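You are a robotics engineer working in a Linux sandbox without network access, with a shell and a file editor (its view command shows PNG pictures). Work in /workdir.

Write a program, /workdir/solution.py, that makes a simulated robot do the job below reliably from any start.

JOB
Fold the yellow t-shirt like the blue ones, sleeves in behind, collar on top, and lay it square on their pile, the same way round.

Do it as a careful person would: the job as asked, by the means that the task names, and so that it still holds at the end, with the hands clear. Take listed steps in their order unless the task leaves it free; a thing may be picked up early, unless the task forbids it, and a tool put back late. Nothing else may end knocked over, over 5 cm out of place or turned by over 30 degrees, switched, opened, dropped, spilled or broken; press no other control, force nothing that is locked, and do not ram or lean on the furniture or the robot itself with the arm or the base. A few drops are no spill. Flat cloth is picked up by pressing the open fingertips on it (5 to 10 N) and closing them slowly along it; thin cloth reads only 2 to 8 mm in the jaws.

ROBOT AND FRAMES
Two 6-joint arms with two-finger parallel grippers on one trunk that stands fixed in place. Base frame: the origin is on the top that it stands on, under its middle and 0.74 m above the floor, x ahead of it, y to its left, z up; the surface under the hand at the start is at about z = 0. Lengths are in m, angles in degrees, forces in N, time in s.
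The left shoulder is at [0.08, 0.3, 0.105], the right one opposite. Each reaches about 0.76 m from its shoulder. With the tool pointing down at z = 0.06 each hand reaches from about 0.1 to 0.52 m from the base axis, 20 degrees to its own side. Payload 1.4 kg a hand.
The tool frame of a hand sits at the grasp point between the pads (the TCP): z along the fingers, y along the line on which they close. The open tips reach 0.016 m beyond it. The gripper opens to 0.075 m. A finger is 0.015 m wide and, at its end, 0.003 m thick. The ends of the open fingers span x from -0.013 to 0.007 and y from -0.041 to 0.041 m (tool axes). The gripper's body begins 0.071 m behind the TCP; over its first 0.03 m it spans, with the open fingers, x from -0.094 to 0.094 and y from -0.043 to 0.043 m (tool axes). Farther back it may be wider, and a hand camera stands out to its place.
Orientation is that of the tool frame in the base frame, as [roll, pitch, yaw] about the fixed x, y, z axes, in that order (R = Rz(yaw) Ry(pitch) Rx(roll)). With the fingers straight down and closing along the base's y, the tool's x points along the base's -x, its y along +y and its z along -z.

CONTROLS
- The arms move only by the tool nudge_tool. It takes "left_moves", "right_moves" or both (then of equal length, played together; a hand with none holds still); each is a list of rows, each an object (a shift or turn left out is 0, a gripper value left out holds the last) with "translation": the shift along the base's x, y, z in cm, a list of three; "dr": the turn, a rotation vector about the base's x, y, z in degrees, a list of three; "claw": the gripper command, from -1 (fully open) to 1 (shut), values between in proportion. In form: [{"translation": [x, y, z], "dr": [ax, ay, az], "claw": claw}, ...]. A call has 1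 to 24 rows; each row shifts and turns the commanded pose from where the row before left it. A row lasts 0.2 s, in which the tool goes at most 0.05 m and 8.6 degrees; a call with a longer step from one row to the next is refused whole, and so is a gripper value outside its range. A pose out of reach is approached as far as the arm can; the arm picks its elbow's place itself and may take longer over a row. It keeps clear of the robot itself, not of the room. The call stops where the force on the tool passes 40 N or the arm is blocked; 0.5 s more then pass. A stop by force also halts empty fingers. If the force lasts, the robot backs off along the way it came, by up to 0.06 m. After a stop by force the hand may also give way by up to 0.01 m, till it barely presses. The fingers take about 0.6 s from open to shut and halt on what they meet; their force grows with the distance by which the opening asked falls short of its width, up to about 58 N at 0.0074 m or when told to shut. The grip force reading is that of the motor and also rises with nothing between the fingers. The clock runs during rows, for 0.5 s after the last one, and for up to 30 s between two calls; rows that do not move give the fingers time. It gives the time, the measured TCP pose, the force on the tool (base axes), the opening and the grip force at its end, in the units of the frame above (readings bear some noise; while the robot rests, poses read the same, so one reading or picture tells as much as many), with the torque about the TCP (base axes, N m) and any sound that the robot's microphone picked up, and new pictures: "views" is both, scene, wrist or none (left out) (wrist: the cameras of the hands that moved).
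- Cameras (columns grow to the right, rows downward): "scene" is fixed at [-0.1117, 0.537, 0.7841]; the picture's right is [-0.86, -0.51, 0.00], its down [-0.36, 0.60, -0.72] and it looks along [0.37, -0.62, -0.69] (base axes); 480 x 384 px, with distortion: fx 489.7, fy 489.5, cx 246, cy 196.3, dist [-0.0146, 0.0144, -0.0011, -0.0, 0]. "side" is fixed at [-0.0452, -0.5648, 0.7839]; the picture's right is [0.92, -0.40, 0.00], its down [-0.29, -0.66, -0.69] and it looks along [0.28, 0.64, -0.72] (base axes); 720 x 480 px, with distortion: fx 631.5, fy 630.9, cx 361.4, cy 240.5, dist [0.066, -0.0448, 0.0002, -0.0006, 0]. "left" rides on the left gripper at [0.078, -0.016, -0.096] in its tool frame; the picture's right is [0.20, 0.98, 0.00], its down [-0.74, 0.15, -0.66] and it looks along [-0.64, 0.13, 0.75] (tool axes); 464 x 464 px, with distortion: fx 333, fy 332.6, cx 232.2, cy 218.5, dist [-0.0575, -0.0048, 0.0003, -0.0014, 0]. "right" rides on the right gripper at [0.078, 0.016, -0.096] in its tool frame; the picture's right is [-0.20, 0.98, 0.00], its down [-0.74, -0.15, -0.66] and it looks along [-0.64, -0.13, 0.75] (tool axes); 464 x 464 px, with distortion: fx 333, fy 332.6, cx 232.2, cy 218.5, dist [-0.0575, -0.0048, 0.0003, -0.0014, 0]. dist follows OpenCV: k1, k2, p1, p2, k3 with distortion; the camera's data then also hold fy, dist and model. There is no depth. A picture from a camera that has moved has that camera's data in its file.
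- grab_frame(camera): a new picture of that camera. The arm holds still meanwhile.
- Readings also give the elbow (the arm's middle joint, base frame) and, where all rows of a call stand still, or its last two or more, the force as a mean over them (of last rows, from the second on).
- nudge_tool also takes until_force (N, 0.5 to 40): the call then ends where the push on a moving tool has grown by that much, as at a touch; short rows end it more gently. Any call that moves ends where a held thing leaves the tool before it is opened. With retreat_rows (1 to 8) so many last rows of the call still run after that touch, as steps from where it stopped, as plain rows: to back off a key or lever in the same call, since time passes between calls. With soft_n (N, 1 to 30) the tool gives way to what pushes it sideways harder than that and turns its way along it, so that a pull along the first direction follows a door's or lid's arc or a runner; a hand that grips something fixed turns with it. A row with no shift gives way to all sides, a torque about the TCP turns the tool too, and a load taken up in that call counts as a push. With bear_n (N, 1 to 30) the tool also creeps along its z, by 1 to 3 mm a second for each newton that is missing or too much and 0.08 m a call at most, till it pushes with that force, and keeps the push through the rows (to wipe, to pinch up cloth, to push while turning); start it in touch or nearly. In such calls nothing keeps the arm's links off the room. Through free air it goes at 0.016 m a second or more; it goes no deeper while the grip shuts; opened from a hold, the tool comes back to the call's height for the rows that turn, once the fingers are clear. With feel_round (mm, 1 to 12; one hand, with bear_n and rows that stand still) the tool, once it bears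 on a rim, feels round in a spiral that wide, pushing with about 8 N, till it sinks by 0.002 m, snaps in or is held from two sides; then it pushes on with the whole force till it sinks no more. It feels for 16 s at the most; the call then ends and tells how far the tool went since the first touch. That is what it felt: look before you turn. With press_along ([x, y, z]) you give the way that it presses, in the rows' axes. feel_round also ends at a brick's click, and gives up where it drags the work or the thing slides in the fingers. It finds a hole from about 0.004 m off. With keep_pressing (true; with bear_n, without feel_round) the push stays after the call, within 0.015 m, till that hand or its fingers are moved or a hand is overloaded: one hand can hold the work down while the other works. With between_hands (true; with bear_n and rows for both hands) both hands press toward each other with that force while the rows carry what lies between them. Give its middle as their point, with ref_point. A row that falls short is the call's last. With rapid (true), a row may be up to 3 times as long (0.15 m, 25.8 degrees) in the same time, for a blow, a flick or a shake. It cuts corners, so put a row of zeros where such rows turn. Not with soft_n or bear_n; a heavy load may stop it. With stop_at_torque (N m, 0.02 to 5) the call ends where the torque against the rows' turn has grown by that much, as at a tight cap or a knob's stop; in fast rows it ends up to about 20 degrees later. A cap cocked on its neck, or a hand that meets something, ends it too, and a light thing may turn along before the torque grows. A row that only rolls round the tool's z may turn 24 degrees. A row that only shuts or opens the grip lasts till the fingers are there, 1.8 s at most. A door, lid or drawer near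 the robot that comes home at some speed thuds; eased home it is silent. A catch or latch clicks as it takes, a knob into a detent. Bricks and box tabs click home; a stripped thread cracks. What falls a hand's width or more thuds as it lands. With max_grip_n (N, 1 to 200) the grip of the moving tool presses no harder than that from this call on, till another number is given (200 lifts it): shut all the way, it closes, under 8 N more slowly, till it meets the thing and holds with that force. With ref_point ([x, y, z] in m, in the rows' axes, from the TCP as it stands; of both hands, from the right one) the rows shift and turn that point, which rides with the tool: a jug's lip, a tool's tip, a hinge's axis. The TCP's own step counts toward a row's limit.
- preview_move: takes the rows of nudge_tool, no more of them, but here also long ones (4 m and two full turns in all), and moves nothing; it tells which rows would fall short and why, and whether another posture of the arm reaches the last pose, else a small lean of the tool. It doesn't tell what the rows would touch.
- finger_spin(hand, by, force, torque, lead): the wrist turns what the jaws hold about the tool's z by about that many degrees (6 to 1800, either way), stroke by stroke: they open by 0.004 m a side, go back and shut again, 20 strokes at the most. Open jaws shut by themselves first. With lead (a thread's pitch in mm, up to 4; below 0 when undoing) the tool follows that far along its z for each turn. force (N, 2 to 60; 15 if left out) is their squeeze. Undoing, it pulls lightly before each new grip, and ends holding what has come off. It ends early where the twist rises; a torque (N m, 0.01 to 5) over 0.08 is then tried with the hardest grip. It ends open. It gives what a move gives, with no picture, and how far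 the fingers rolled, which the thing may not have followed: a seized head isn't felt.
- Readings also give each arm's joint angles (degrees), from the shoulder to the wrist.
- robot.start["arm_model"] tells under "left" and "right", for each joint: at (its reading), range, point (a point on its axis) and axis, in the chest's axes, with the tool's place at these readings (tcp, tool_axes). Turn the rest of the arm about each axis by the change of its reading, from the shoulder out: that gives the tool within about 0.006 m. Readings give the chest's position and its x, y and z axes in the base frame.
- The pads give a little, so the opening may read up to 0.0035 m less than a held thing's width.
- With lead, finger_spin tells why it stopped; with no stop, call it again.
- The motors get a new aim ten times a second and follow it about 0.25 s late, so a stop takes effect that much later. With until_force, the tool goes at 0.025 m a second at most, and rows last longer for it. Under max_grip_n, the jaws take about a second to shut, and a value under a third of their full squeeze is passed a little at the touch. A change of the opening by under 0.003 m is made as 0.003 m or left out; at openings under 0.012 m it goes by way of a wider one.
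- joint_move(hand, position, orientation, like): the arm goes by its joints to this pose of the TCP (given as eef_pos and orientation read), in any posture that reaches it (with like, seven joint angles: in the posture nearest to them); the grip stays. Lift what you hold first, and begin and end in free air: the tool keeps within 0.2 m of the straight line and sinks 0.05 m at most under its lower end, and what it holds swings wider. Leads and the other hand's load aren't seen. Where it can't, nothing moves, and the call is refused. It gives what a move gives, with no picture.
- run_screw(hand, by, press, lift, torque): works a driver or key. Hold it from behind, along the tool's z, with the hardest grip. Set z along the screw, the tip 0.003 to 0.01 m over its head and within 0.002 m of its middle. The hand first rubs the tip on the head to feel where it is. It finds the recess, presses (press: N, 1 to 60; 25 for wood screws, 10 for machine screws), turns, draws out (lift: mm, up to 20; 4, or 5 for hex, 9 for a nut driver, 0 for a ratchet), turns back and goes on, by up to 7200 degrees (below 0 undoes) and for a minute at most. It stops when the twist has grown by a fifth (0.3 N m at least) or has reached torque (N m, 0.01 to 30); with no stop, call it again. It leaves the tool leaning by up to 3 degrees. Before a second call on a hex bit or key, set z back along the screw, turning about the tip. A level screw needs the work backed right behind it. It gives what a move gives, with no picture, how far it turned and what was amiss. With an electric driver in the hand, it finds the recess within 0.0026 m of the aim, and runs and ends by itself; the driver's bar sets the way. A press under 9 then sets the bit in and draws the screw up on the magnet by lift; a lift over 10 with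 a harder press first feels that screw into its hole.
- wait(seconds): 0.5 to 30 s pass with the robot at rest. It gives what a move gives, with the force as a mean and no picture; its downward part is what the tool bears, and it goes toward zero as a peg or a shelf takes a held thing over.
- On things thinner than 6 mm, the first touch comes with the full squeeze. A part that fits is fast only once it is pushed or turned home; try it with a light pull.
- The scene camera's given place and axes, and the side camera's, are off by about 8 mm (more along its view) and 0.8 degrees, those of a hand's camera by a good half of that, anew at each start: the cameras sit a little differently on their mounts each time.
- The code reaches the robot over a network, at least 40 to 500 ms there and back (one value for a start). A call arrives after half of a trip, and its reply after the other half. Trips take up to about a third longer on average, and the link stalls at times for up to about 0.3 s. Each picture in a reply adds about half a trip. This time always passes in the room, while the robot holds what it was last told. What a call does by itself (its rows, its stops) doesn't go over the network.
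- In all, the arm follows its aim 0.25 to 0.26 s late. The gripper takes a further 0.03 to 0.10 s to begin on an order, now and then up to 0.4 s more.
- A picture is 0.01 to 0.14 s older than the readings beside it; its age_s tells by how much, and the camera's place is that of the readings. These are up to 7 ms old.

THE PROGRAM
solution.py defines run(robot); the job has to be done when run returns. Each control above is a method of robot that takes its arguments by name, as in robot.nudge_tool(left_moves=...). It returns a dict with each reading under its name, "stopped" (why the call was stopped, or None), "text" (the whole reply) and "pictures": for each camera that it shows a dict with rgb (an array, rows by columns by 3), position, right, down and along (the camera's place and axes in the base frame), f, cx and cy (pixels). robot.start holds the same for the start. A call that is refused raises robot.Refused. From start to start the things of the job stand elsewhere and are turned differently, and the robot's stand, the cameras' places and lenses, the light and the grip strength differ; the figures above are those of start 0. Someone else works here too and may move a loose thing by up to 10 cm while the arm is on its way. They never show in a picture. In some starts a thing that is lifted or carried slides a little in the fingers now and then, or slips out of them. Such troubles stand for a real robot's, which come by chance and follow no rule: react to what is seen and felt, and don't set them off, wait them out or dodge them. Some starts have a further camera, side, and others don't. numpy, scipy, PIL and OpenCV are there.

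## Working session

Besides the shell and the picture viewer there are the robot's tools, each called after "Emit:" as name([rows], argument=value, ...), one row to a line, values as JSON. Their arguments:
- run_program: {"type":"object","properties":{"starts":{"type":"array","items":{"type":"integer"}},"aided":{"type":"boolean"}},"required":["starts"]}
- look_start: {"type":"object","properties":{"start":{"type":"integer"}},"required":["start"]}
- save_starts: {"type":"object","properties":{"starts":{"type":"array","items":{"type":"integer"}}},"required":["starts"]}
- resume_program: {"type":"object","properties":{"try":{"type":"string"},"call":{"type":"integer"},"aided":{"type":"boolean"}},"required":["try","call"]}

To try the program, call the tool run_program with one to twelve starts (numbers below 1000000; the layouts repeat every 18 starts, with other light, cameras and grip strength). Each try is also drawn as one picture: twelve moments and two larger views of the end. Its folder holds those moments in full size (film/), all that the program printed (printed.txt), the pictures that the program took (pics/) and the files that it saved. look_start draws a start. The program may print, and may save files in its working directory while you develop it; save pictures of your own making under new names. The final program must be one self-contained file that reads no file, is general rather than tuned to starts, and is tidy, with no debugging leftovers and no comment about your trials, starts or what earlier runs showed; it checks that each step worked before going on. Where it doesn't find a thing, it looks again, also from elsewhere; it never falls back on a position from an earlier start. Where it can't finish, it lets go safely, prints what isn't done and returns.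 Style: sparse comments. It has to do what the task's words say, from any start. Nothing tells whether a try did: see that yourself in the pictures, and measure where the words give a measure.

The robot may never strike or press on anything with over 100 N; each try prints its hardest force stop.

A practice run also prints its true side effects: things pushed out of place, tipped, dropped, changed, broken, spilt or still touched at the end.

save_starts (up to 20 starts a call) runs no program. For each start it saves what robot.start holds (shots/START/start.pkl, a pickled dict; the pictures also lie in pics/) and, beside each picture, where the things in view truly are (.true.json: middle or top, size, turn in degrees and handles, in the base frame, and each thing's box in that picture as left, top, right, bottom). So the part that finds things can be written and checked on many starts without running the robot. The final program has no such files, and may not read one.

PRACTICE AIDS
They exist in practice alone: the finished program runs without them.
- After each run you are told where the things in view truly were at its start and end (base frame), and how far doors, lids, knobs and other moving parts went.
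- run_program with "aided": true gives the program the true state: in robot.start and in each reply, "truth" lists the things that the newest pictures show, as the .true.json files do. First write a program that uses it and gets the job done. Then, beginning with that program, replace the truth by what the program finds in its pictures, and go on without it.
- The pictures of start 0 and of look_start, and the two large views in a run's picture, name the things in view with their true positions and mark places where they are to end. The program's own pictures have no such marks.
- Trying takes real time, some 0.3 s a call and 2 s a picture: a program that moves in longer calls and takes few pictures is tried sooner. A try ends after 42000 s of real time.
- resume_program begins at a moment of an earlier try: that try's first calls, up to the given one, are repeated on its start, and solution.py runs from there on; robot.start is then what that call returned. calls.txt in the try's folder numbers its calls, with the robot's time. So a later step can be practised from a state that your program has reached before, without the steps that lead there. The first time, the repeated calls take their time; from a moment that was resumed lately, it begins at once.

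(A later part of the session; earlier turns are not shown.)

```bash
cd /workdir; wc -l src/*.py dev/x6.py; cat src/a_kin.py src/b_plan.py
```

```text
  158 src/a_kin.py
  277 src/b_plan.py
  337 src/c_cam.py
  276 src/d_rig.py
  199 src/e_shirt.py
  116 src/f_room.py
  427 src/g_job.py
   93 dev/x6.py
 1883 total
"""Spreads the yellow t-shirt, folds it and lays it on the pile of blue ones."""
from functools import lru_cache
from itertools import combinations, product

import cv2
import numpy as np
from scipy import ndimage
from scipy.optimize import least_squares, minimize
from scipy.spatial.transform import Rotation as Rot

HANDS = ('left', 'right')
SIDE = {'left': 1, 'right': -1}
UP = np.array([0, 0, 1.])


class Unfinished(Exception):
    pass


def unit(v):
    v = np.asarray(v, float)
    return v / (np.linalg.norm(v, axis=-1, keepdims=True) + 1e-12)


def dist(a, b):
    return np.linalg.norm(np.asarray(a) - b, axis=-1)


def dot(a, b):
    return (a * b).sum(-1)


def heading(a):
    return np.stack([np.cos(a), np.sin(a)], -1)


def angle(v):
    return np.arctan2(v[..., 1], v[..., 0])


def across(v):
    return np.stack([-v[..., 1], v[..., 0]], -1)


def rotated(p, a):
    c, s = np.cos(a), np.sin(a)
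    return np.stack([c * p[..., 0] - s * p[..., 1], s * p[..., 0] + c * p[..., 1]], -1)


def wrap(a, period=2 * np.pi):
    return (a + period / 2) % period - period / 2


def at(p, z=0.):
    p = np.asarray(p, float)
    return np.stack(np.broadcast_arrays(p[..., 0], p[..., 1], z), -1)


# Arm geometry. Joint angles are in degrees, without the fixed third reading.

LOW = np.array([-148, -88, 24, -88, 2, -118.])
HIGH = np.array([173, 118, 175, 88, 178, 118.])
UPPER_ARM, FOREARM, CRANK, WRIST = .264, .245, .06, .074
HAND = np.array([.044, 0, .1663])
TIP = np.array([-.003, 0, .016])
HAND_BALLS = np.array(
    [(x, s * y, z, r) for x, y, z, r in ((-.006, .028, .001, .012), (-.005, .037, -.031, .013), (-.005, .049, -.062, .013),
                                         (-.043, .034, -.062, .016), (-.08, .049, -.061, .014)) for s in (1, -1)]
    + [(-.078, 0, -.072, .024), (-.01, 0, -.07, .018), (-.043, 0, -.105, .029), (-.043, 0, -.145, .032),
       (.005, -.003, -.117, .012), (.045, -.01, -.115, .012), (.084, -.019, -.11, .014)])
ARM = len(HAND_BALLS)
RADII = np.r_[HAND_BALLS[:, 3], .029, .037, .053, .046, .046, .06, .046, .046, .046, .053, .055, .051]
BASE = np.array([.05, .122, .064])
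POLE = np.array([(-.004, 0, .027, .063), (-.005, 0, .082, .042)]
                + [(-.022 * i, 0, .1 + .05 * i, min(.024 + .004 * i, .039)) for i in range(1, 10)])


def foot(h):
    return np.array([.06, .3 * SIDE[h], .105])


def forward(h, q):
    """TCP position, tool axes, and the shoulder, elbow, two wrist centres and wrist bracket."""
    s = SIDE[h]
    q = np.radians(q)[..., None]
    out = at(heading(-s * q[..., 0, 0]))
    left = np.cross(UP, out)

    def link(a):
        return np.sin(a) * out + np.cos(a) * UP

    shoulder = foot(h) + .02 * out
    elbow = shoulder + UPPER_ARM * link(q[..., 1, :])
    a = q[..., 1, :] + q[..., 2, :]
    wrist = elbow + FOREARM * link(a) + CRANK * link(a - np.pi / 2)
    a = a + q[..., 3, :]
    palm = wrist + WRIST * link(a)
    b, c = s * (q[..., 4, :] - np.pi / 2), -s * q[..., 5, :]
    z, x = np.cos(b) * link(a) + np.sin(b) * left, link(a + np.pi / 2)
    x = np.cos(c) * x + np.sin(c) * np.cross(z, x)
    R = np.stack([x, np.cross(z, x), z], -1)
    bracket = palm + .02 * link(a) + .078 * link(a - np.pi / 2)
    return palm + R @ HAND, R, np.stack([shoulder, elbow, wrist, palm, bracket], -2)


def inverse(h, p, R):
    """Joint angles for a TCP pose; out of reach, the elbow comes out straight."""
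    s, z = SIDE[h], R[..., 2]
    w = p - R @ HAND - foot(h)
    out = at(heading(angle(w)))
    b = np.arcsin(np.clip(dot(z, np.cross(UP, out)), -1, 1))
    a = (np.arctan2(dot(z, out), z[..., 2]) + 1.2) % (2 * np.pi) - 1.2
    r, t = dot(w, out) - .02 - WRIST * np.sin(a), w[..., 2] - WRIST * np.cos(a)
    fore = np.hypot(FOREARM, CRANK)
    k = np.arccos(np.clip((r * r + t * t - UPPER_ARM ** 2 - fore ** 2) / (2 * UPPER_ARM * fore), -1, 1))
    q1 = np.arctan2(r, t) - np.arctan2(fore * np.sin(k), UPPER_ARM + fore * np.cos(k))
    q2 = k + np.arctan2(CRANK, FOREARM)
    x = np.cos(a)[..., None] * out - np.sin(a)[..., None] * UP
    c = np.arctan2(dot(R[..., 0], np.cross(z, x)), dot(R[..., 0], x))
    return np.degrees(np.stack([-s * angle(w), q1, q2, a - q1 - q2, s * b + np.pi / 2, -s * c], -1))


def slack(q):
    return np.minimum(q - LOW, HIGH - q)


def balls(h, p, R, joints):
    """Middles of the balls that stand for a hand and its arm."""
    shoulder, elbow, wrist, palm, bracket = np.moveaxis(joints, -2, 0)
    arm = [bracket, palm, wrist] + [wrist + (elbow - wrist) * t for t in (.25, .5, .75)]
    arm += [elbow + (shoulder - elbow) * t for t in (0, .28, .56, .82, 1)] + [shoulder - .06 * UP]
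    hand = p[..., None, :] + (HAND_BALLS[:, :3] * (1, SIDE[h], 1)) @ np.swapaxes(R, -1, -2)
    return np.concatenate([hand, np.stack(arm, -2)], -2)


def body(h, q):
    return balls(h, *forward(h, q))


def gaps(a, radii_a, b, radii_b):
    """For each ball of the first set, its gap to the second set."""
    squares = dot(a, a)[..., :, None] + dot(b, b)[..., None, :] - 2 * a @ np.swapaxes(b, -1, -2)
    return (np.sqrt(abs(squares)) - radii_b).min(-1) - radii_a


def gaps_between(a, b):
    return gaps(a, RADII, b, RADII)


def gap_to_bases(p):
    d = np.stack([abs(p[..., 0] - .06), abs(abs(p[..., 1]) - .3), p[..., 2]], -1) - BASE
    return dist(np.maximum(d, 0), 0) + np.minimum(d.max(-1), 0)


def gaps_to_body(a):
    hand, radii = a[..., :ARM + 1, :], RADII[:ARM + 1]
    return np.concatenate([gaps(a[..., :ARM + 6, :], RADII[:ARM + 6], POLE[:, :3], POLE[:, 3]),
                           gaps(hand, radii, a[..., ARM + 7:, :], RADII[ARM + 7:]), gap_to_bases(hand) - radii], -1)


# Motion planning. A move is a list of key poses for both hands, solved together in joint space.

PARKED = np.array([-25, -35, 100, 60, 90, 0.])
MARGIN = .012
# Weights on the fingertips' place, on the jaws' being level, on their direction and on the fingers' lean; then a pinch's mark.
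LOOSE, RELEASE, PINCH = range(3)
APART = np.array([(200, 2, 2, 1, 0), (1e3, 15, 4, 2, 0), (1e3, 50, 4, 2, 1)])
SIDE_BY_SIDE = np.array([(300, 2, 3, 2, 0), (1e3, 1, 4, 3, 0), (1e3, 50, 3, 3, 1)])
PAIR = .126


def key(tip=None, jaws=None, weights=APART[LOOSE], lean=-UP, floor=-1., give=1e3):
    """Fingertip place, closing direction and finger direction wanted of a hand, with their weights."""
    weights = weights * (tip is not None) * (1, 1, jaws is not None, 1, 1)
    return np.r_[UP if tip is None else tip, (1, 0) if jaws is None else unit(jaws), unit(lean), weights, floor, 1 / give]


def idle():
    return key(floor=.14, give=25)


def hinge(x):
    return np.maximum(x, 0)


def leaning(R):
    return np.arccos(np.clip(-R[..., 2, 2], -1, 1))


def aimed(p, R, k):
    """The fingertips' place; a twisted pinch catches the cloth to one side of it."""
    y, jaws = R[..., :2, 1], k[..., 3:5]
    return p + R @ TIP + at(.014 * (k[..., 12] * dot(y, jaws) * dot(y, across(jaws)))[..., None] * across(jaws))


def aim_errors(q, R, k):
    y = R[..., 1]
    turned = np.stack([k[..., 9] * y[..., 2], k[..., 10] * dot(y[..., :2], across(k[..., 3:5])),
                       k[..., 12] * 30 * hinge(leaning(R) - .42), hinge(50 - q[..., 2]) / 10], -1)
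    return np.concatenate([turned, k[..., 11:12] * (R[..., 2] - k[..., 5:8]), hinge(8 - slack(q))], -1)


def arm_errors(h, q, k, ground, margin):
    p, R, joints = forward(h, q)
    tip, b = aimed(p, R, k), balls(h, p, R, joints)
    bulk, radii = b[..., 4:ARM + 3, :], RADII[4:ARM + 3]
    low = ground(bulk[..., :2], radii + .01) + radii + .016 - bulk[..., 2]
    errors = [k[..., 8:9] * (tip - k[..., :3]), aim_errors(q, R, k), 200 * hinge(k[..., 13:14] - tip[..., 2:]),
              (q - PARKED) * k[..., 14:], 400 * hinge(margin - gaps_to_body(b)), 300 * hinge(low),
              300 * hinge(.04 - dot(joints[..., 3, :] - foot(h), unit(joints[..., 0, :] - foot(h))))[..., None]]
    return np.concatenate(errors, -1), b


def refine(Q, keys, ground, margin, ends=(None, None), stride=35):
    """Levenberg-Marquardt on all key poses at once. Q is keys by 12 joint angles."""
    n = len(Q)
    steps = np.diff(np.eye(n + 2), axis=0)[(ends[0] is None):n + 1 - (ends[1] is None)] / stride
    pads = [np.zeros(12) if e is None else e for e in ends]

    def errors(Q):
        (e1, b1), (e2, b2) = (arm_errors(h, Q[..., 6 * i:6 * i + 6], keys[h], ground, margin)
                              for i, h in enumerate(HANDS))
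        return np.concatenate([e1, e2, 400 * hinge(margin - gaps_between(b1, b2))], -1)

    def jerks(Q):
        return steps @ np.vstack([pads[0], Q, pads[1]])

    def total(Q):
        return (errors(Q) ** 2).sum() + (jerks(Q) ** 2).sum()

    smooth = np.kron(steps[:, 1:-1].T @ steps[:, 1:-1], np.eye(12))
    cost, damping = total(Q), .01
    for _ in range(25):
        e = errors(Q + np.vstack([np.zeros(12), .02 * np.eye(12)])[:, None])
        J = (e[1:] - e[0]).transpose(1, 0, 2) / .02
        H = smooth.copy()
        for i in range(n):
            H[12 * i:12 * i + 12, 12 * i:12 * i + 12] += J[i] @ J[i].T
        slope = (np.einsum('nij,nj->ni', J, e[0]) + steps[:, 1:-1].T @ jerks(Q)).ravel()
        for _ in range(7):
            trial = Q - np.linalg.solve(H + damping * np.eye(12 * n), slope).reshape(n, 12)
            gain = cost - total(trial)
            if gain > 0:
                Q, cost, damping = trial, cost - gain, damping / 4
                break
            damping *= 5
        if gain < .002 * cost and damping < .01 or gain <= 0:
            break
    return Q, cost


def tool_axes(jaws, tilt, lean=0., towards=None):
    """Fingers down and closing along the azimuth `jaws`, tilted about that line, then leant towards a heading."""
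    y = at(heading(jaws))
    z = np.sin(tilt)[..., None] * np.cross(y, UP) - np.cos(tilt)[..., None] * UP
    R = np.stack([np.cross(y, z), np.broadcast_to(y, z.shape), z], -1)
    return R if towards is None else Rot.from_rotvec(lean[:, None] * np.cross(towards, UP)).as_matrix() @ R


def guesses(h, keys, twist):
    """Rough joint paths for one hand, one for each way round of the jaws."""
    keys = [np.r_[k[:3], heading(angle(k[3:5]) + twist), k[5:]] for k in keys]
    turn, tilt, lean = np.radians(list(product(range(-90, 91, 30), range(-50, 81, 10), range(0, 81, 16)))).T
    found = []
    for flip in (0, np.pi):
        path, total = [], 0
        for k in keys:
            if not k[8]:
                path.append(PARKED)
                continue
            out = unit(at(k[:2] - foot(h)[:2]))
            R = tool_axes((angle(k[3:5]) if k[10] else angle(out) + np.pi / 2) + flip + turn, tilt, lean, out)
            q = inverse(h, k[:3] - R @ TIP, R)
            step = abs(q - path[-1]) if path else 35 * turn[:, None]
            cost = (aim_errors(q, R, k) ** 2).sum(-1) + ((step / 35) ** 2 + (hinge(step - 60) / 4) ** 2).sum(-1)
            path.append(q[cost.argmin()])
            total += cost.min()
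        found.append((total, np.clip(path, LOW, HIGH)))
    return [path for total, path in found if total < min(f[0] for f in found) + 60]


def solve(keys, ground, margin, fine=(), close=False):
    """Postures for the keys of one hand or both, and those keys, with one more halfway to each that `fine` lists."""
    n = len(next(iter(keys.values())))
    for ks in keys.values():
        for a, b in zip(ks, ks[1:]):
            b[3:5] *= 1 if a[3:5] @ b[3:5] >= 0 else -1
    twists, stride = ((0, .5, -.5), 15) if close else ((0,), 30)
    starts = [np.hstack(pair) for twist in twists for pair in product(
        *(guesses(h, keys[h], twist) if h in keys else [np.tile(PARKED, (n, 1))] for h in HANDS))]
    keys = {h: np.array(keys.get(h, [idle()] * n)) for h in HANDS}
    found = sorted((refine(Q, keys, ground, margin, stride=stride) for Q in starts), key=lambda f: f[1])[:3]
    if len(fine):
        keys = {h: halved(k, fine) for h, k in keys.items()}
        found = [refine(halved(Q, fine), keys, ground, margin, stride=.7 * stride) for Q, _ in found]
    Q, cost = min(found, key=lambda f: f[1] + 4e4 * hinge(.005 - clearance(between(f[0]))))
    return Q, keys, cost


def halved(rows, fine):
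    return np.insert(rows, fine, (rows[fine - 1] + rows[fine]) / 2, 0)


def between(Q):
    return np.linspace(Q, Q[np.r_[1:len(Q), -1]], 4, endpoint=False)


def tips(Q):
    poses = [forward(h, Q[..., 6 * i:6 * i + 6]) for i, h in enumerate(HANDS)]
    return np.stack([p + R @ TIP for p, R, _ in poses], -2)


def clearance(Q):
    a, b = (body(h, Q[..., 6 * i:6 * i + 6]) for i, h in enumerate(HANDS))
    limits = slack(Q.reshape(-1, 6)).min()
    return min(gaps_between(a, b).min(), gaps_to_body(a).min(), gaps_to_body(b).min(), limits / 200)


def transit(start, end, ground, margin):
    """A clear joint path between two postures in free air."""
    n = int(abs(end - start).max() / 14) + 3
    t = np.linspace(0, 1, n + 2)[1:-1, None]
    heights = np.minimum(tips(start)[:, 2], tips(end)[:, 2])
    keys = {h: np.array([key(floor=min(z, .14))] * n) for h, z in zip(HANDS, heights)}
    found = []
    for detours in ((0, 0), (.5, .5), (.8, 0), (0, .8)):
        bulge = np.repeat(detours, 6) * np.sin(np.pi * t)
        Q = (start + (end - start) * t) * (1 - bulge) + np.tile(PARKED, 2) * bulge
        Q, cost = refine(Q, keys, ground, margin + .004, (start, end), 20)
        lack = hinge(min(.007, clearance(np.array([start, end]))) - clearance(between(np.vstack([start, Q, end]))))
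        found.append((cost + 4e4 * lack, Q))
        if lack < .001:
            break
    return np.vstack([min(found, key=lambda f: f[0])[1], end])


def reach_table():
    """How awkward a level pinch is, by distance from the arm's foot and by the jaws' angle to that line."""
    r, jaws, tilt = np.meshgrid(np.arange(0, 1, .01), np.radians(np.arange(0, 181, 10)),
                                np.radians(np.arange(-28, 37, 4)), indexing='ij')
    cost = 99.
    for turn, flip in product((0, -.3, .3, -.6, .6), (0, np.pi)):
        R = tool_axes(jaws + turn + flip, tilt)
        q = inverse('left', at(foot('left')[:2] + r[..., None] * (1, 0)) - R @ TIP, R)
        awkward = (tilt / .65) ** 2 + 4 * turn ** 2 + hinge(8 - slack(q).min(-1)) / 2
        awkward[:26] += (hinge(MARGIN - gaps_to_body(body('left', q[:26])).min(-1)) / .006) ** 2
        cost = np.minimum(cost, awkward.min(-1))
    r = r[..., 0]
    return cost + (hinge(.2 - r) / .06) ** 2 + (hinge(r - .57) / .025) ** 2


REACH = reach_table()


def reach_cost(h, p, jaws=None):
    out = p - foot(h)[:2]
    turn = 90 + 0 * p[..., 0] if jaws is None else np.degrees(angle(jaws) - angle(out)) % 180
    cost = REACH[np.round(dist(out, 0) * 100).astype(int).clip(0, 99), np.round(turn / 10).astype(int)]
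    cramped = hinge(.165 - dist(p, 0)) / .018, hinge(.08 - p[..., 0]) / .025, hinge(.065 - gap_to_bases(at(p))) / .01
    return cost + sum(c ** 2 for c in cramped)


def crossing_cost(left, right):
    """Grows as the arms, reaching for these two places, come in each other's way."""
    def gap(p, a, b):
        return dist(p, a + (b - a) * np.clip(dot(p - a, b - a) / (dot(b - a, b - a) + 1e-9), 0, 1)[..., None])

    a, b = foot('left')[:2], foot('right')[:2]
    cost = 50 * ((angle(left - a) < angle(right - a)) & (angle(right - b) > angle(left - b)))
    for p, arm in ((left, (b, right)), (right, (a, left))):
        apart = gap(p, *arm)
        cost = cost + np.maximum(hinge(np.clip(.75 * dist(left, right), .08, .16) - apart) / .015,
                                 hinge(.126 + .44 * hinge(dist(*arm) - .43) - apart) / .036) ** 2
    return cost


def holding_cost(hands, places, jaws):
    """Cost of holding one or two places with these hands."""
    cost = sum(reach_cost(*part) for part in zip(hands, places, jaws))
    return cost + (crossing_cost(*(places[hands.index(h)] for h in HANDS)) if len(hands) == 2 else 0)


def choices(count):
    return [HANDS, HANDS[::-1]] if count == 2 else [(h,) for h in HANDS]


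def easiest(*stations):
    """Least cost of taking the same hands through stations of (places, jaws)."""
    return np.minimum(*(sum(holding_cost(hands, *s) for s in stations) for hands in choices(len(stations[0][0]))))


def wrist_turn(h, start, jaws, end, turn):
    """Cost of the wrist's roll for turning the jaws by an angle on the way between two places."""
    bearings = [angle(p - foot(h)[:2]) for p in (start, end)]
    first, roll = wrap(angle(jaws) - bearings[0] + np.pi / 2, np.pi), turn - wrap(bearings[1] - bearings[0])
    most = np.min([np.maximum(abs(first + a), abs(first + a + roll)) for a in (-np.pi, 0, np.pi)], 0)
    return (hinge(most - 1.8) / .1) ** 2


PAIR_PLACES = np.stack(np.meshgrid(np.arange(.08, .63, .02), np.arange(-.44, .45, .02), indexing='ij'), -1)


@lru_cache
def pair_table():
    """How awkward two pinches side by side are, by the way that the pair faces and by its middle."""
    twist, tilt, flip = np.radians(list(product(range(-36, 37, 12), (-42, -30, -20, -10, 0, 10, 20, 30, 42), (0, 180)))).T
    ranks, table = np.unique(np.geomspace(1, 3000, 60).astype(int)) - 1, np.full((24, *PAIR_PLACES.shape[:2]), 99.)
    for i in range(10):
        way = heading(np.radians(15 * i))
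        k, R = key(UP, way, SIDE_BY_SIDE[PINCH]), tool_axes(angle(way) + twist + flip, tilt)
        poses = {h: at(s * PAIR / 2 * across(way)) - aimed(0, R, k) for h, s in SIDE.items()}
        a, b = (balls(h, poses[h], R, np.zeros((len(R), 5, 3)))[:, :ARM] for h in HANDS)
        m, n = np.nonzero([gaps(one, RADII[:ARM], b, RADII[:ARM]).min(-1) > MARGIN - .003 for one in a])
        for j, row in enumerate(at(PAIR_PLACES)[:, :, None]):
            costs, bodies, axes = [], [], np.broadcast_to(R, (len(row), *R.shape))
            for h in HANDS:
                q = inverse(h, row + poses[h], R)
                cost, parts = (aim_errors(q, axes, k) ** 2).sum(-1) + hinge(36 - q[..., 2]) ** 2, body(h, q)
                cost[cost < 99] += (hinge(MARGIN - gaps_to_body(parts[cost < 99]).min(-1)) / .002) ** 2
                costs.append(cost)
                bodies.append(parts)
            cost = costs[0][:, m] + costs[1][:, n]
            live = np.nonzero(cost.min(1) < 99)[0][:, None]
            best = np.argsort(cost[live[:, 0]])[:, ranks]
            gap = gaps_between(bodies[0][live, m[best]], bodies[1][live, n[best]]).min(-1)
            table[i, j, live[:, 0]] = (cost[live, best] + (hinge(MARGIN - gap) / .002) ** 2).min(-1).clip(0, 99)
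        table[-i] = table[i, :, ::-1]
    return np.pad(table, ((0, 1), (0, 0), (0, 0)), 'wrap')


def pair_cost(middle, way):
    """Cost of holding side by side, with the left hand on the left as seen along `way`."""
    index = [np.degrees(angle(way)) % 360 / 15, *np.moveaxis((middle - PAIR_PLACES[0, 0]) / .02, -1, 0)]
    index = np.array(np.broadcast_arrays(*index))
    return ndimage.map_coordinates(pair_table(), index.reshape(3, -1), order=1, cval=99).reshape(index.shape[1:])
```

```bash
cd /workdir; cat src/d_rig.py
```

```text
# The robot. Postures are kept as true joint angles; the calibrated errors are taken off when commanding.

OPEN, READY, SHUT = -1., -.2, 1.
BITE = .025
# Ways of letting go: the fingers' lean, their opening, and how far they then move out and up.
SWEEP, SHORT_SWEEP, WITHDRAW = (0, READY, .04, .002), (0, .1, .035, .004), (.55, .25, .035, .02)


class Grasp:
    """A pinch at the cloth's edge, with one finger outside it and one on it. Given a level, it presses no deeper."""

    def __init__(self, edge, inward, level=None, creep=.005):
        self.edge, self.inward, self.level = edge, inward, level
        self.opened, self.pinched, self.held = (edge + t * inward for t in (.009, .009 + creep, BITE))


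def rows_between(Q):
    """Shifts and turns of both hands from each posture to the next."""
    poses = [forward(h, Q[:, 6 * i:6 * i + 6]) for i, h in enumerate(HANDS)]
    return (np.array([np.diff(p, axis=0) for p, _, _ in poses]),
            np.array([Rot.from_matrix(R[1:] @ R[:-1].transpose(0, 2, 1)).as_rotvec(degrees=True) for _, R, _ in poses]))


def moves(Q, claws):
    return {h + '_moves': [dict(translation=(100 * d).tolist(), dr=w.tolist(), claw=float(np.clip(c, -1, 1)))
                           for d, w, c in zip(*rows)] for h, *rows in zip(HANDS, *rows_between(Q), np.transpose(claws))}


class Rig:
    def __init__(self, robot):
        self.robot, self.reply = robot, robot.start
        self.errors = {h: np.zeros(15) for h in HANDS}
        self.claws = np.full(2, OPEN)
        self.pile, self.marks, self.adrift, self.margin = None, None, False, MARGIN
        self.sync()
        self.lookouts = [self.overhead_postures(h) for h in HANDS]

    def offsets(self):
        return np.concatenate([JOINT_DOUBT * self.errors[h][:6] for h in HANDS])

    def readings(self):
        return np.concatenate([np.delete(self.reply[h + '_joint angles'], 2) for h in HANDS])

    def sync(self):
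        self.commanded = self.readings()

    def posture(self):
        return self.commanded + self.offsets()

    def shift(self, h):
        return .004 * self.errors[h][6:9]

    def ground(self, p, spread=0.):
        """Height of what lies within `spread` of the places p, with a soft edge."""
        if self.pile is None:
            return 0 * p[..., 0]
        return Pile.HEIGHT * np.clip((spread - self.pile.outside(p)) / (.003 + .6 * spread) + .5, 0, 1)

    def skim(self, p):
        """The place p, raised where open fingers would brush the pile."""
        return at(p, max(p[2], (Pile.HEIGHT + .018) * np.clip((.06 - self.pile.outside(p)) / .012, 0, 1)))

    def hazard(self, edge, inward):
        """From 0 to 1 as the fingers of a pinch come near the pile's side or near other things."""
        room = np.array([self.pile.outside(edge + t * inward) for t in (-.014, .01, .031)])
        astride = np.minimum(hinge(.036 - room.min(0)), hinge(room.max(0) + .028)) / .012
        return np.maximum(astride.clip(0, 1), lookup(self.clutter, edge))

    def play(self, steps, views='none'):
        """Runs steps of (posture, claws, metres a row, least rows). False if the robot stopped on the way."""
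        Q, claws = [self.commanded], [self.claws]
        for goal, grip, pace, count in steps:
            while True:
                part = np.linspace(Q[-1], goal - self.offsets(), count + 1)
                shifts, turns = rows_between(part)
                if dist(shifts, 0).max() <= pace and dist(turns, 0).max() <= 8.5:
                    break
                count += 1
            Q += list(part[1:])
            claws += list(np.linspace(claws[-1], claws[-1] if grip is None else grip, count + 1)[1:])
        for first in range(0, len(Q) - 1, 24):
            last = min(first + 24, len(Q) - 1)
            self.reply = self.robot.nudge_tool(views=views if last == len(Q) - 1 else 'none',
                                               **moves(np.array(Q[first:last + 1]), claws[first + 1:last + 1]))
            self.commanded, self.claws = Q[last], claws[last]
            short = 'out of reach' in self.reply['text']
            if short or self.reply['stopped']:
                self.margin = min(self.margin + .003 * short, .021)
                self.sync()
                self.adrift = True
                return False
        return True

    def route(self, goal, claws=None):
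        return [(q, claws, .049, 1) for q in transit(self.posture(), goal, self.ground, self.margin)]

    def pose_for_pictures(self, goal):
        return self.play(self.route(goal, [OPEN, OPEN]) + [(goal, None, .01, 2)], views='wrist')

    def let_go(self):
        """Opens both hands and lifts them clear."""
        self.play([(self.posture(), [OPEN, OPEN], .02, 1)])
        for _ in range(2):
            q = self.posture()
            keys = {h: np.array([key(at(p, max(p[2], .12)))]) for h, p in zip(HANDS, tips(q))}
            if self.play([(refine(q[None], keys, self.ground, .02, (q, None))[0][0], None, .025, 1)]):
                break

    def reset(self):
        """After a stop the commanded pose is in doubt, so it is set anew."""
        for i, h in enumerate(HANDS):
            q = self.commanded[6 * i:6 * i + 6]
            p, R, _ = forward(h, q)
            try:
                self.reply = self.robot.joint_move(hand=h, position=p.tolist(), like=np.insert(q, 2, 0).tolist(),
                                                   orientation=Rot.from_matrix(R).as_euler('xyz', True).tolist())
            except self.robot.Refused:
                continue
        self.adrift = False

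    def stops(self, h, grasp, path, release):
        """Place, jaw direction, kind of key and lean of one hand, from above its pinch to above its release."""
        z = press = grasp.level
        if z is None:
            z = self.ground(grasp.held)
            press = z - np.clip(.05 * dist(grasp.edge, foot(h)[:2]), .01, .02)
        a, b, (lean, _, out, up) = grasp.opened, grasp.pinched, release
        *way, (last, inward) = [(self.skim(p), jaws) for p, jaws in path]
        away = self.skim(last - at(out * inward, -up))
        pinch = [(at(a, z + .09), LOOSE), (at(a, z + .028), PINCH), (at(a, press + .004), PINCH), (at(b, press), PINCH),
                 (at(b, z + .022), LOOSE)]
        parting = [(last, RELEASE), (last - at(.004 * inward), RELEASE), (away, LOOSE), (away + .09 * UP, LOOSE)]
        stops = ([(p, grasp.inward, kind) for p, kind in pinch] + [(*stop, LOOSE) for stop in way]
                 + [(p, inward, kind) for p, kind in parting])
        return [(*stop, at(lean * inward) * (i > len(stops) - 6)) for i, stop in enumerate(stops)]

    def plan(self, grasps, path, release):
        """Postures for pinching the cloth, taking it along the path and letting go. None if the arms can't."""
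        if any(g.level is None and self.hazard(g.edge, g.inward) >= 1 for g in grasps.values()):
            return None
        stops = {h: self.stops(h, g, [stop[h] for stop in path], release) for h, g in grasps.items()}
        places = np.array([[stop[0] - self.shift(h) for stop in stops[h]] for h in stops])
        close = len(grasps) == 2 and dist(*places[:, 3]) < .18
        towards, weights = close * unit(places[::-1] - places), SIDE_BY_SIDE if close else APART
        places[:, 5:] -= .004 * towards[:, 5:]
        keys = {h: [key(p, jaws, weights[kind], lean + .3 * d - UP)
                    for (_, jaws, kind, lean), p, d in zip(stops[h], places[i], towards[i])] for i, h in enumerate(stops)}
        Q, keys, cost = solve(keys, self.ground, self.margin, np.arange(5, 4 + len(path)), close)
        keys = np.array([keys[h] for h in grasps])
        p, R = map(np.array, zip(*(forward(h, q)[:2] for h, q in zip(HANDS, np.split(Q, 2, 1)) if h in grasps)))
        got, wanted = aimed(p, R, keys), keys[..., :3]
        miss, strain = dist(got, wanted).max(0), abs(dist(got[0], got[-1]) - dist(wanted[0], wanted[-1]))[5:-2]
        faults = (miss[[2, 3, -4]].max() / .007, miss.max() / .04, strain.max() / (.012 if close else .025),
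                  abs(R[:, 3, 2, 1]).max() / .13, leaning(R[:, 3]).max() / .63, abs(np.diff(Q, axis=0)).max() / 60,
                  1 - 100 * clearance(between(Q)))
        log('plan', {h: (g.edge, np.degrees(angle(g.inward)).round().item()) for h, g in grasps.items()}, 'cost %.0f' % cost, 'faults', np.round(faults, 2), 'at', miss.argmax(), 'OK' if max(faults) < 1 else 'NO')
        return Q if max(faults) < 1 else None

    def handle(self, hands, Q, release, pace, turn_back):
        """Carries out a plan. Gives the hands that kept their hold to the end, or None if a pinch caught nothing."""
        ready, shut, opened = ([c if h in hands else OPEN for h in HANDS] for c in (READY, SHUT, release[1]))
        pinched = (self.play(self.route(Q[0], ready) + [(Q[1], None, .04, 1)])
                   and self.play([(Q[2], None, .015, 1), (Q[3], shut, .01, 5), (Q[3] + .05 * (Q[4] - Q[3]), None, .01, 2),
                                  (Q[4], None, .02, 1)]))
        if not pinched or self.holding(hands) != hands:
            log('MISSED')
            self.let_go()
            return None
        way = [(q, None, pace, 1) for q in Q[5:-4]] + [(Q[-4], None, .02, 2)]
        parting = [(Q[-3], opened, .01, 3), (Q[-2], None, .014, 1), (Q[-1], None, .04, 1)]
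        if self.play(way):
            self.margin = MARGIN
            if not self.play(parting):
                self.let_go()
            return hands
        log('LOST')
        kept = self.holding(hands)
        done = dist(tips(Q[5:-3]), tips(self.posture())).sum(-1).argmin()
        self.claws = np.where([h in kept for h in HANDS], SHUT, OPEN)
        back = [(q, None, pace, 1) for q in Q[done + 4:3:-1]]
        if not self.play(back if turn_back else way[done + 1:] + parting) or turn_back:
            self.let_go()
        return kept if kept != hands else ()

    def slide(self, start, end, turn, level):
        """Sets the open fingertips of one hand on the cloth and moves it along with them."""
        h = min(HANDS, key=lambda h: reach_cost(h, start) + dist(start, foot(h)[:2]))
        jaws = rotated(across(unit(start - foot(h)[:2])), -turn / 2)
        stops = ((0, .09, LOOSE), (0, .03, PINCH), (0, 0, PINCH), (1, 0, PINCH), (1, .03, PINCH), (1, .09, LOOSE))
        keys = [key(at(start + t * (end - start), level + z) - self.shift(h), rotated(jaws, t * turn), APART[kind])
                for t, z, kind in stops]
        Q = solve({h: keys}, self.ground, self.margin)[0]
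        if not (self.play(self.route(Q[0], [OPEN, OPEN]) + [(Q[1], None, .04, 1), (Q[2], None, .008, 1)])
                and self.play([(Q[3], None, .006, 4)]) and self.play([(Q[4], None, .015, 1), (Q[5], None, .04, 1)])):
            self.let_go()

    def holding(self, hands):
        return tuple(h for h in hands if .0008 < self.reply[h + '_opening'] < .02)

    def view(self, name):
        if name not in self.reply['pictures']:
            self.reply = self.robot.grab_frame(camera=name)
        view = View(name, self.reply)
        view.eye, view.axes = view.corrected(np.zeros(6), self.errors[name])
        if self.marks:
            register(view, self.marks, self.errors[name])
        return view

    def overhead_postures(self, h):
        """Postures in which the hand's camera looks down from high up, with that camera's place and axes."""
        Q = np.array([(a, b, c, 80, d, e) for a, (b, c), d, e in product(
            range(-50, 61, 10), ((-38, 86), (-26, 82), (-12, 76), (3, 66), (17, 50)), range(42, 139, 8),
            (-108, -75, 75, 108))])
        view = View(h, self.robot.start)
        p0, R0, _ = forward(h, view.joints)
        p, R, joints = forward(h, Q)
        eyes, axes = p + R @ ((view.eye - p0) @ R0), view.axes @ R0 @ R.transpose(0, 2, 1)
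        parts = balls(h, p, R, joints)
        good = (eyes[:, 2] > .42) & (axes[:, 2, 2] < -.8) & (gaps_to_body(parts).min(-1) > .03)
        return Q[good], eyes[good], axes[good], parts[good], view

    def best_lookout(self, points, earlier):
        """The pair of overhead postures that adds most to what has been seen of the points."""
        ranked, now = [], self.posture().reshape(2, 6)
        counts = sum(lookup(v.overhead()[1], points) for v in earlier) + np.zeros(len(points))
        for (Q, eyes, axes, parts, view), q in zip(self.lookouts, now):
            d = at(points) - eyes[:, None]
            X = d @ axes.transpose(0, 2, 1)
            uv = (X[..., :2] / X[..., 2:].clip(.05) * view.lens[0] + view.lens[2:]).astype(int).clip(0, 463)
            free = np.pad(cv2.erode(view.open, np.ones((21, 21), np.uint8))[10:-10, 10:-10], 10)
            shown = free[uv[..., 1], uv[..., 0]] * (-unit(d)[..., 2])
            effort = abs(Q - q).max(-1) / 5000 + sum(hinge(.1 - dist(eyes, v.eye)) for v in earlier)
            top = np.argsort(effort - (shown / (1 + counts)).mean(-1))[:90]
            ranked.append((Q[top], shown[top], parts[top], effort[top]))
        (Qa, a, parts_a, effort_a), (Qb, b, parts_b, effort_b) = ranked
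        worth = (1 - np.exp(-1.5 * (counts + a[:, None] + b))).mean(-1) - effort_a[:, None] - effort_b
        worth -= gaps_between(parts_a[:, None], parts_b).min(-1) < .05
        i, j = np.unravel_index(worth.argmax(), worth.shape)
        return np.r_[Qa[i], Qb[j]]

    def look(self, region, earlier=()):
        """Two pictures from above that show as much as they can of the region."""
        stride = max(1, int(np.sqrt(region.sum() / 500)))
        points = GRID[::stride, ::stride][region[::stride, ::stride]]
        for _ in range(3):
            if self.pose_for_pictures(self.best_lookout(points, earlier)):
                break
        views = [self.view(h) for h in HANDS]
        if self.adrift:
            self.reset()
        return views

    def survey(self):
        """Calibrates the arms and cameras, and finds the table and the pile."""
        views = [View(name, self.robot.start) for name in self.robot.start['pictures']]
        region = (dist(GRID, (.25, 0)) < .45) & (GRID[..., 0] > .06) & (GRID[..., 0] < .62)
        above = self.look(region)
        above += self.look(region, above)
        for y, jaws in ((.17, (1, .3)), (.2, (-.7, 1))):
            keys = {h: [key((.27, y * s, .2), (jaws[0], jaws[1] * s), lean=(0, .35 * s, -1))] for h, s in SIDE.items()}
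            self.pose_for_pictures(solve(keys, self.ground, MARGIN)[0][0])
            views += [self.view(h) for h in HANDS]
        self.errors = calibrate(views + above)
        self.marks = [np.concatenate(part) for part in zip(*map(landmarks, above))]
        self.table = table_top(views + above)
        self.clutter = morph(clutter(views + above), cv2.MORPH_DILATE, .03)
        for tries in range(4):
            pile = Pile(above, self.table)
            log('PILE score %.2f shown %.2f' % (pile.score, pile.shown), pile.middle, pile.way)
            if pile.score > .38 - .05 * tries and pile.shown > .95 - .08 * tries:
                self.pile = pile
                return above
            above += self.look(morph(pile.mask, cv2.MORPH_DILATE, .12) if pile.mask.any() else self.table, above)
        raise Unfinished('the pile of blue t-shirts was not found')
```

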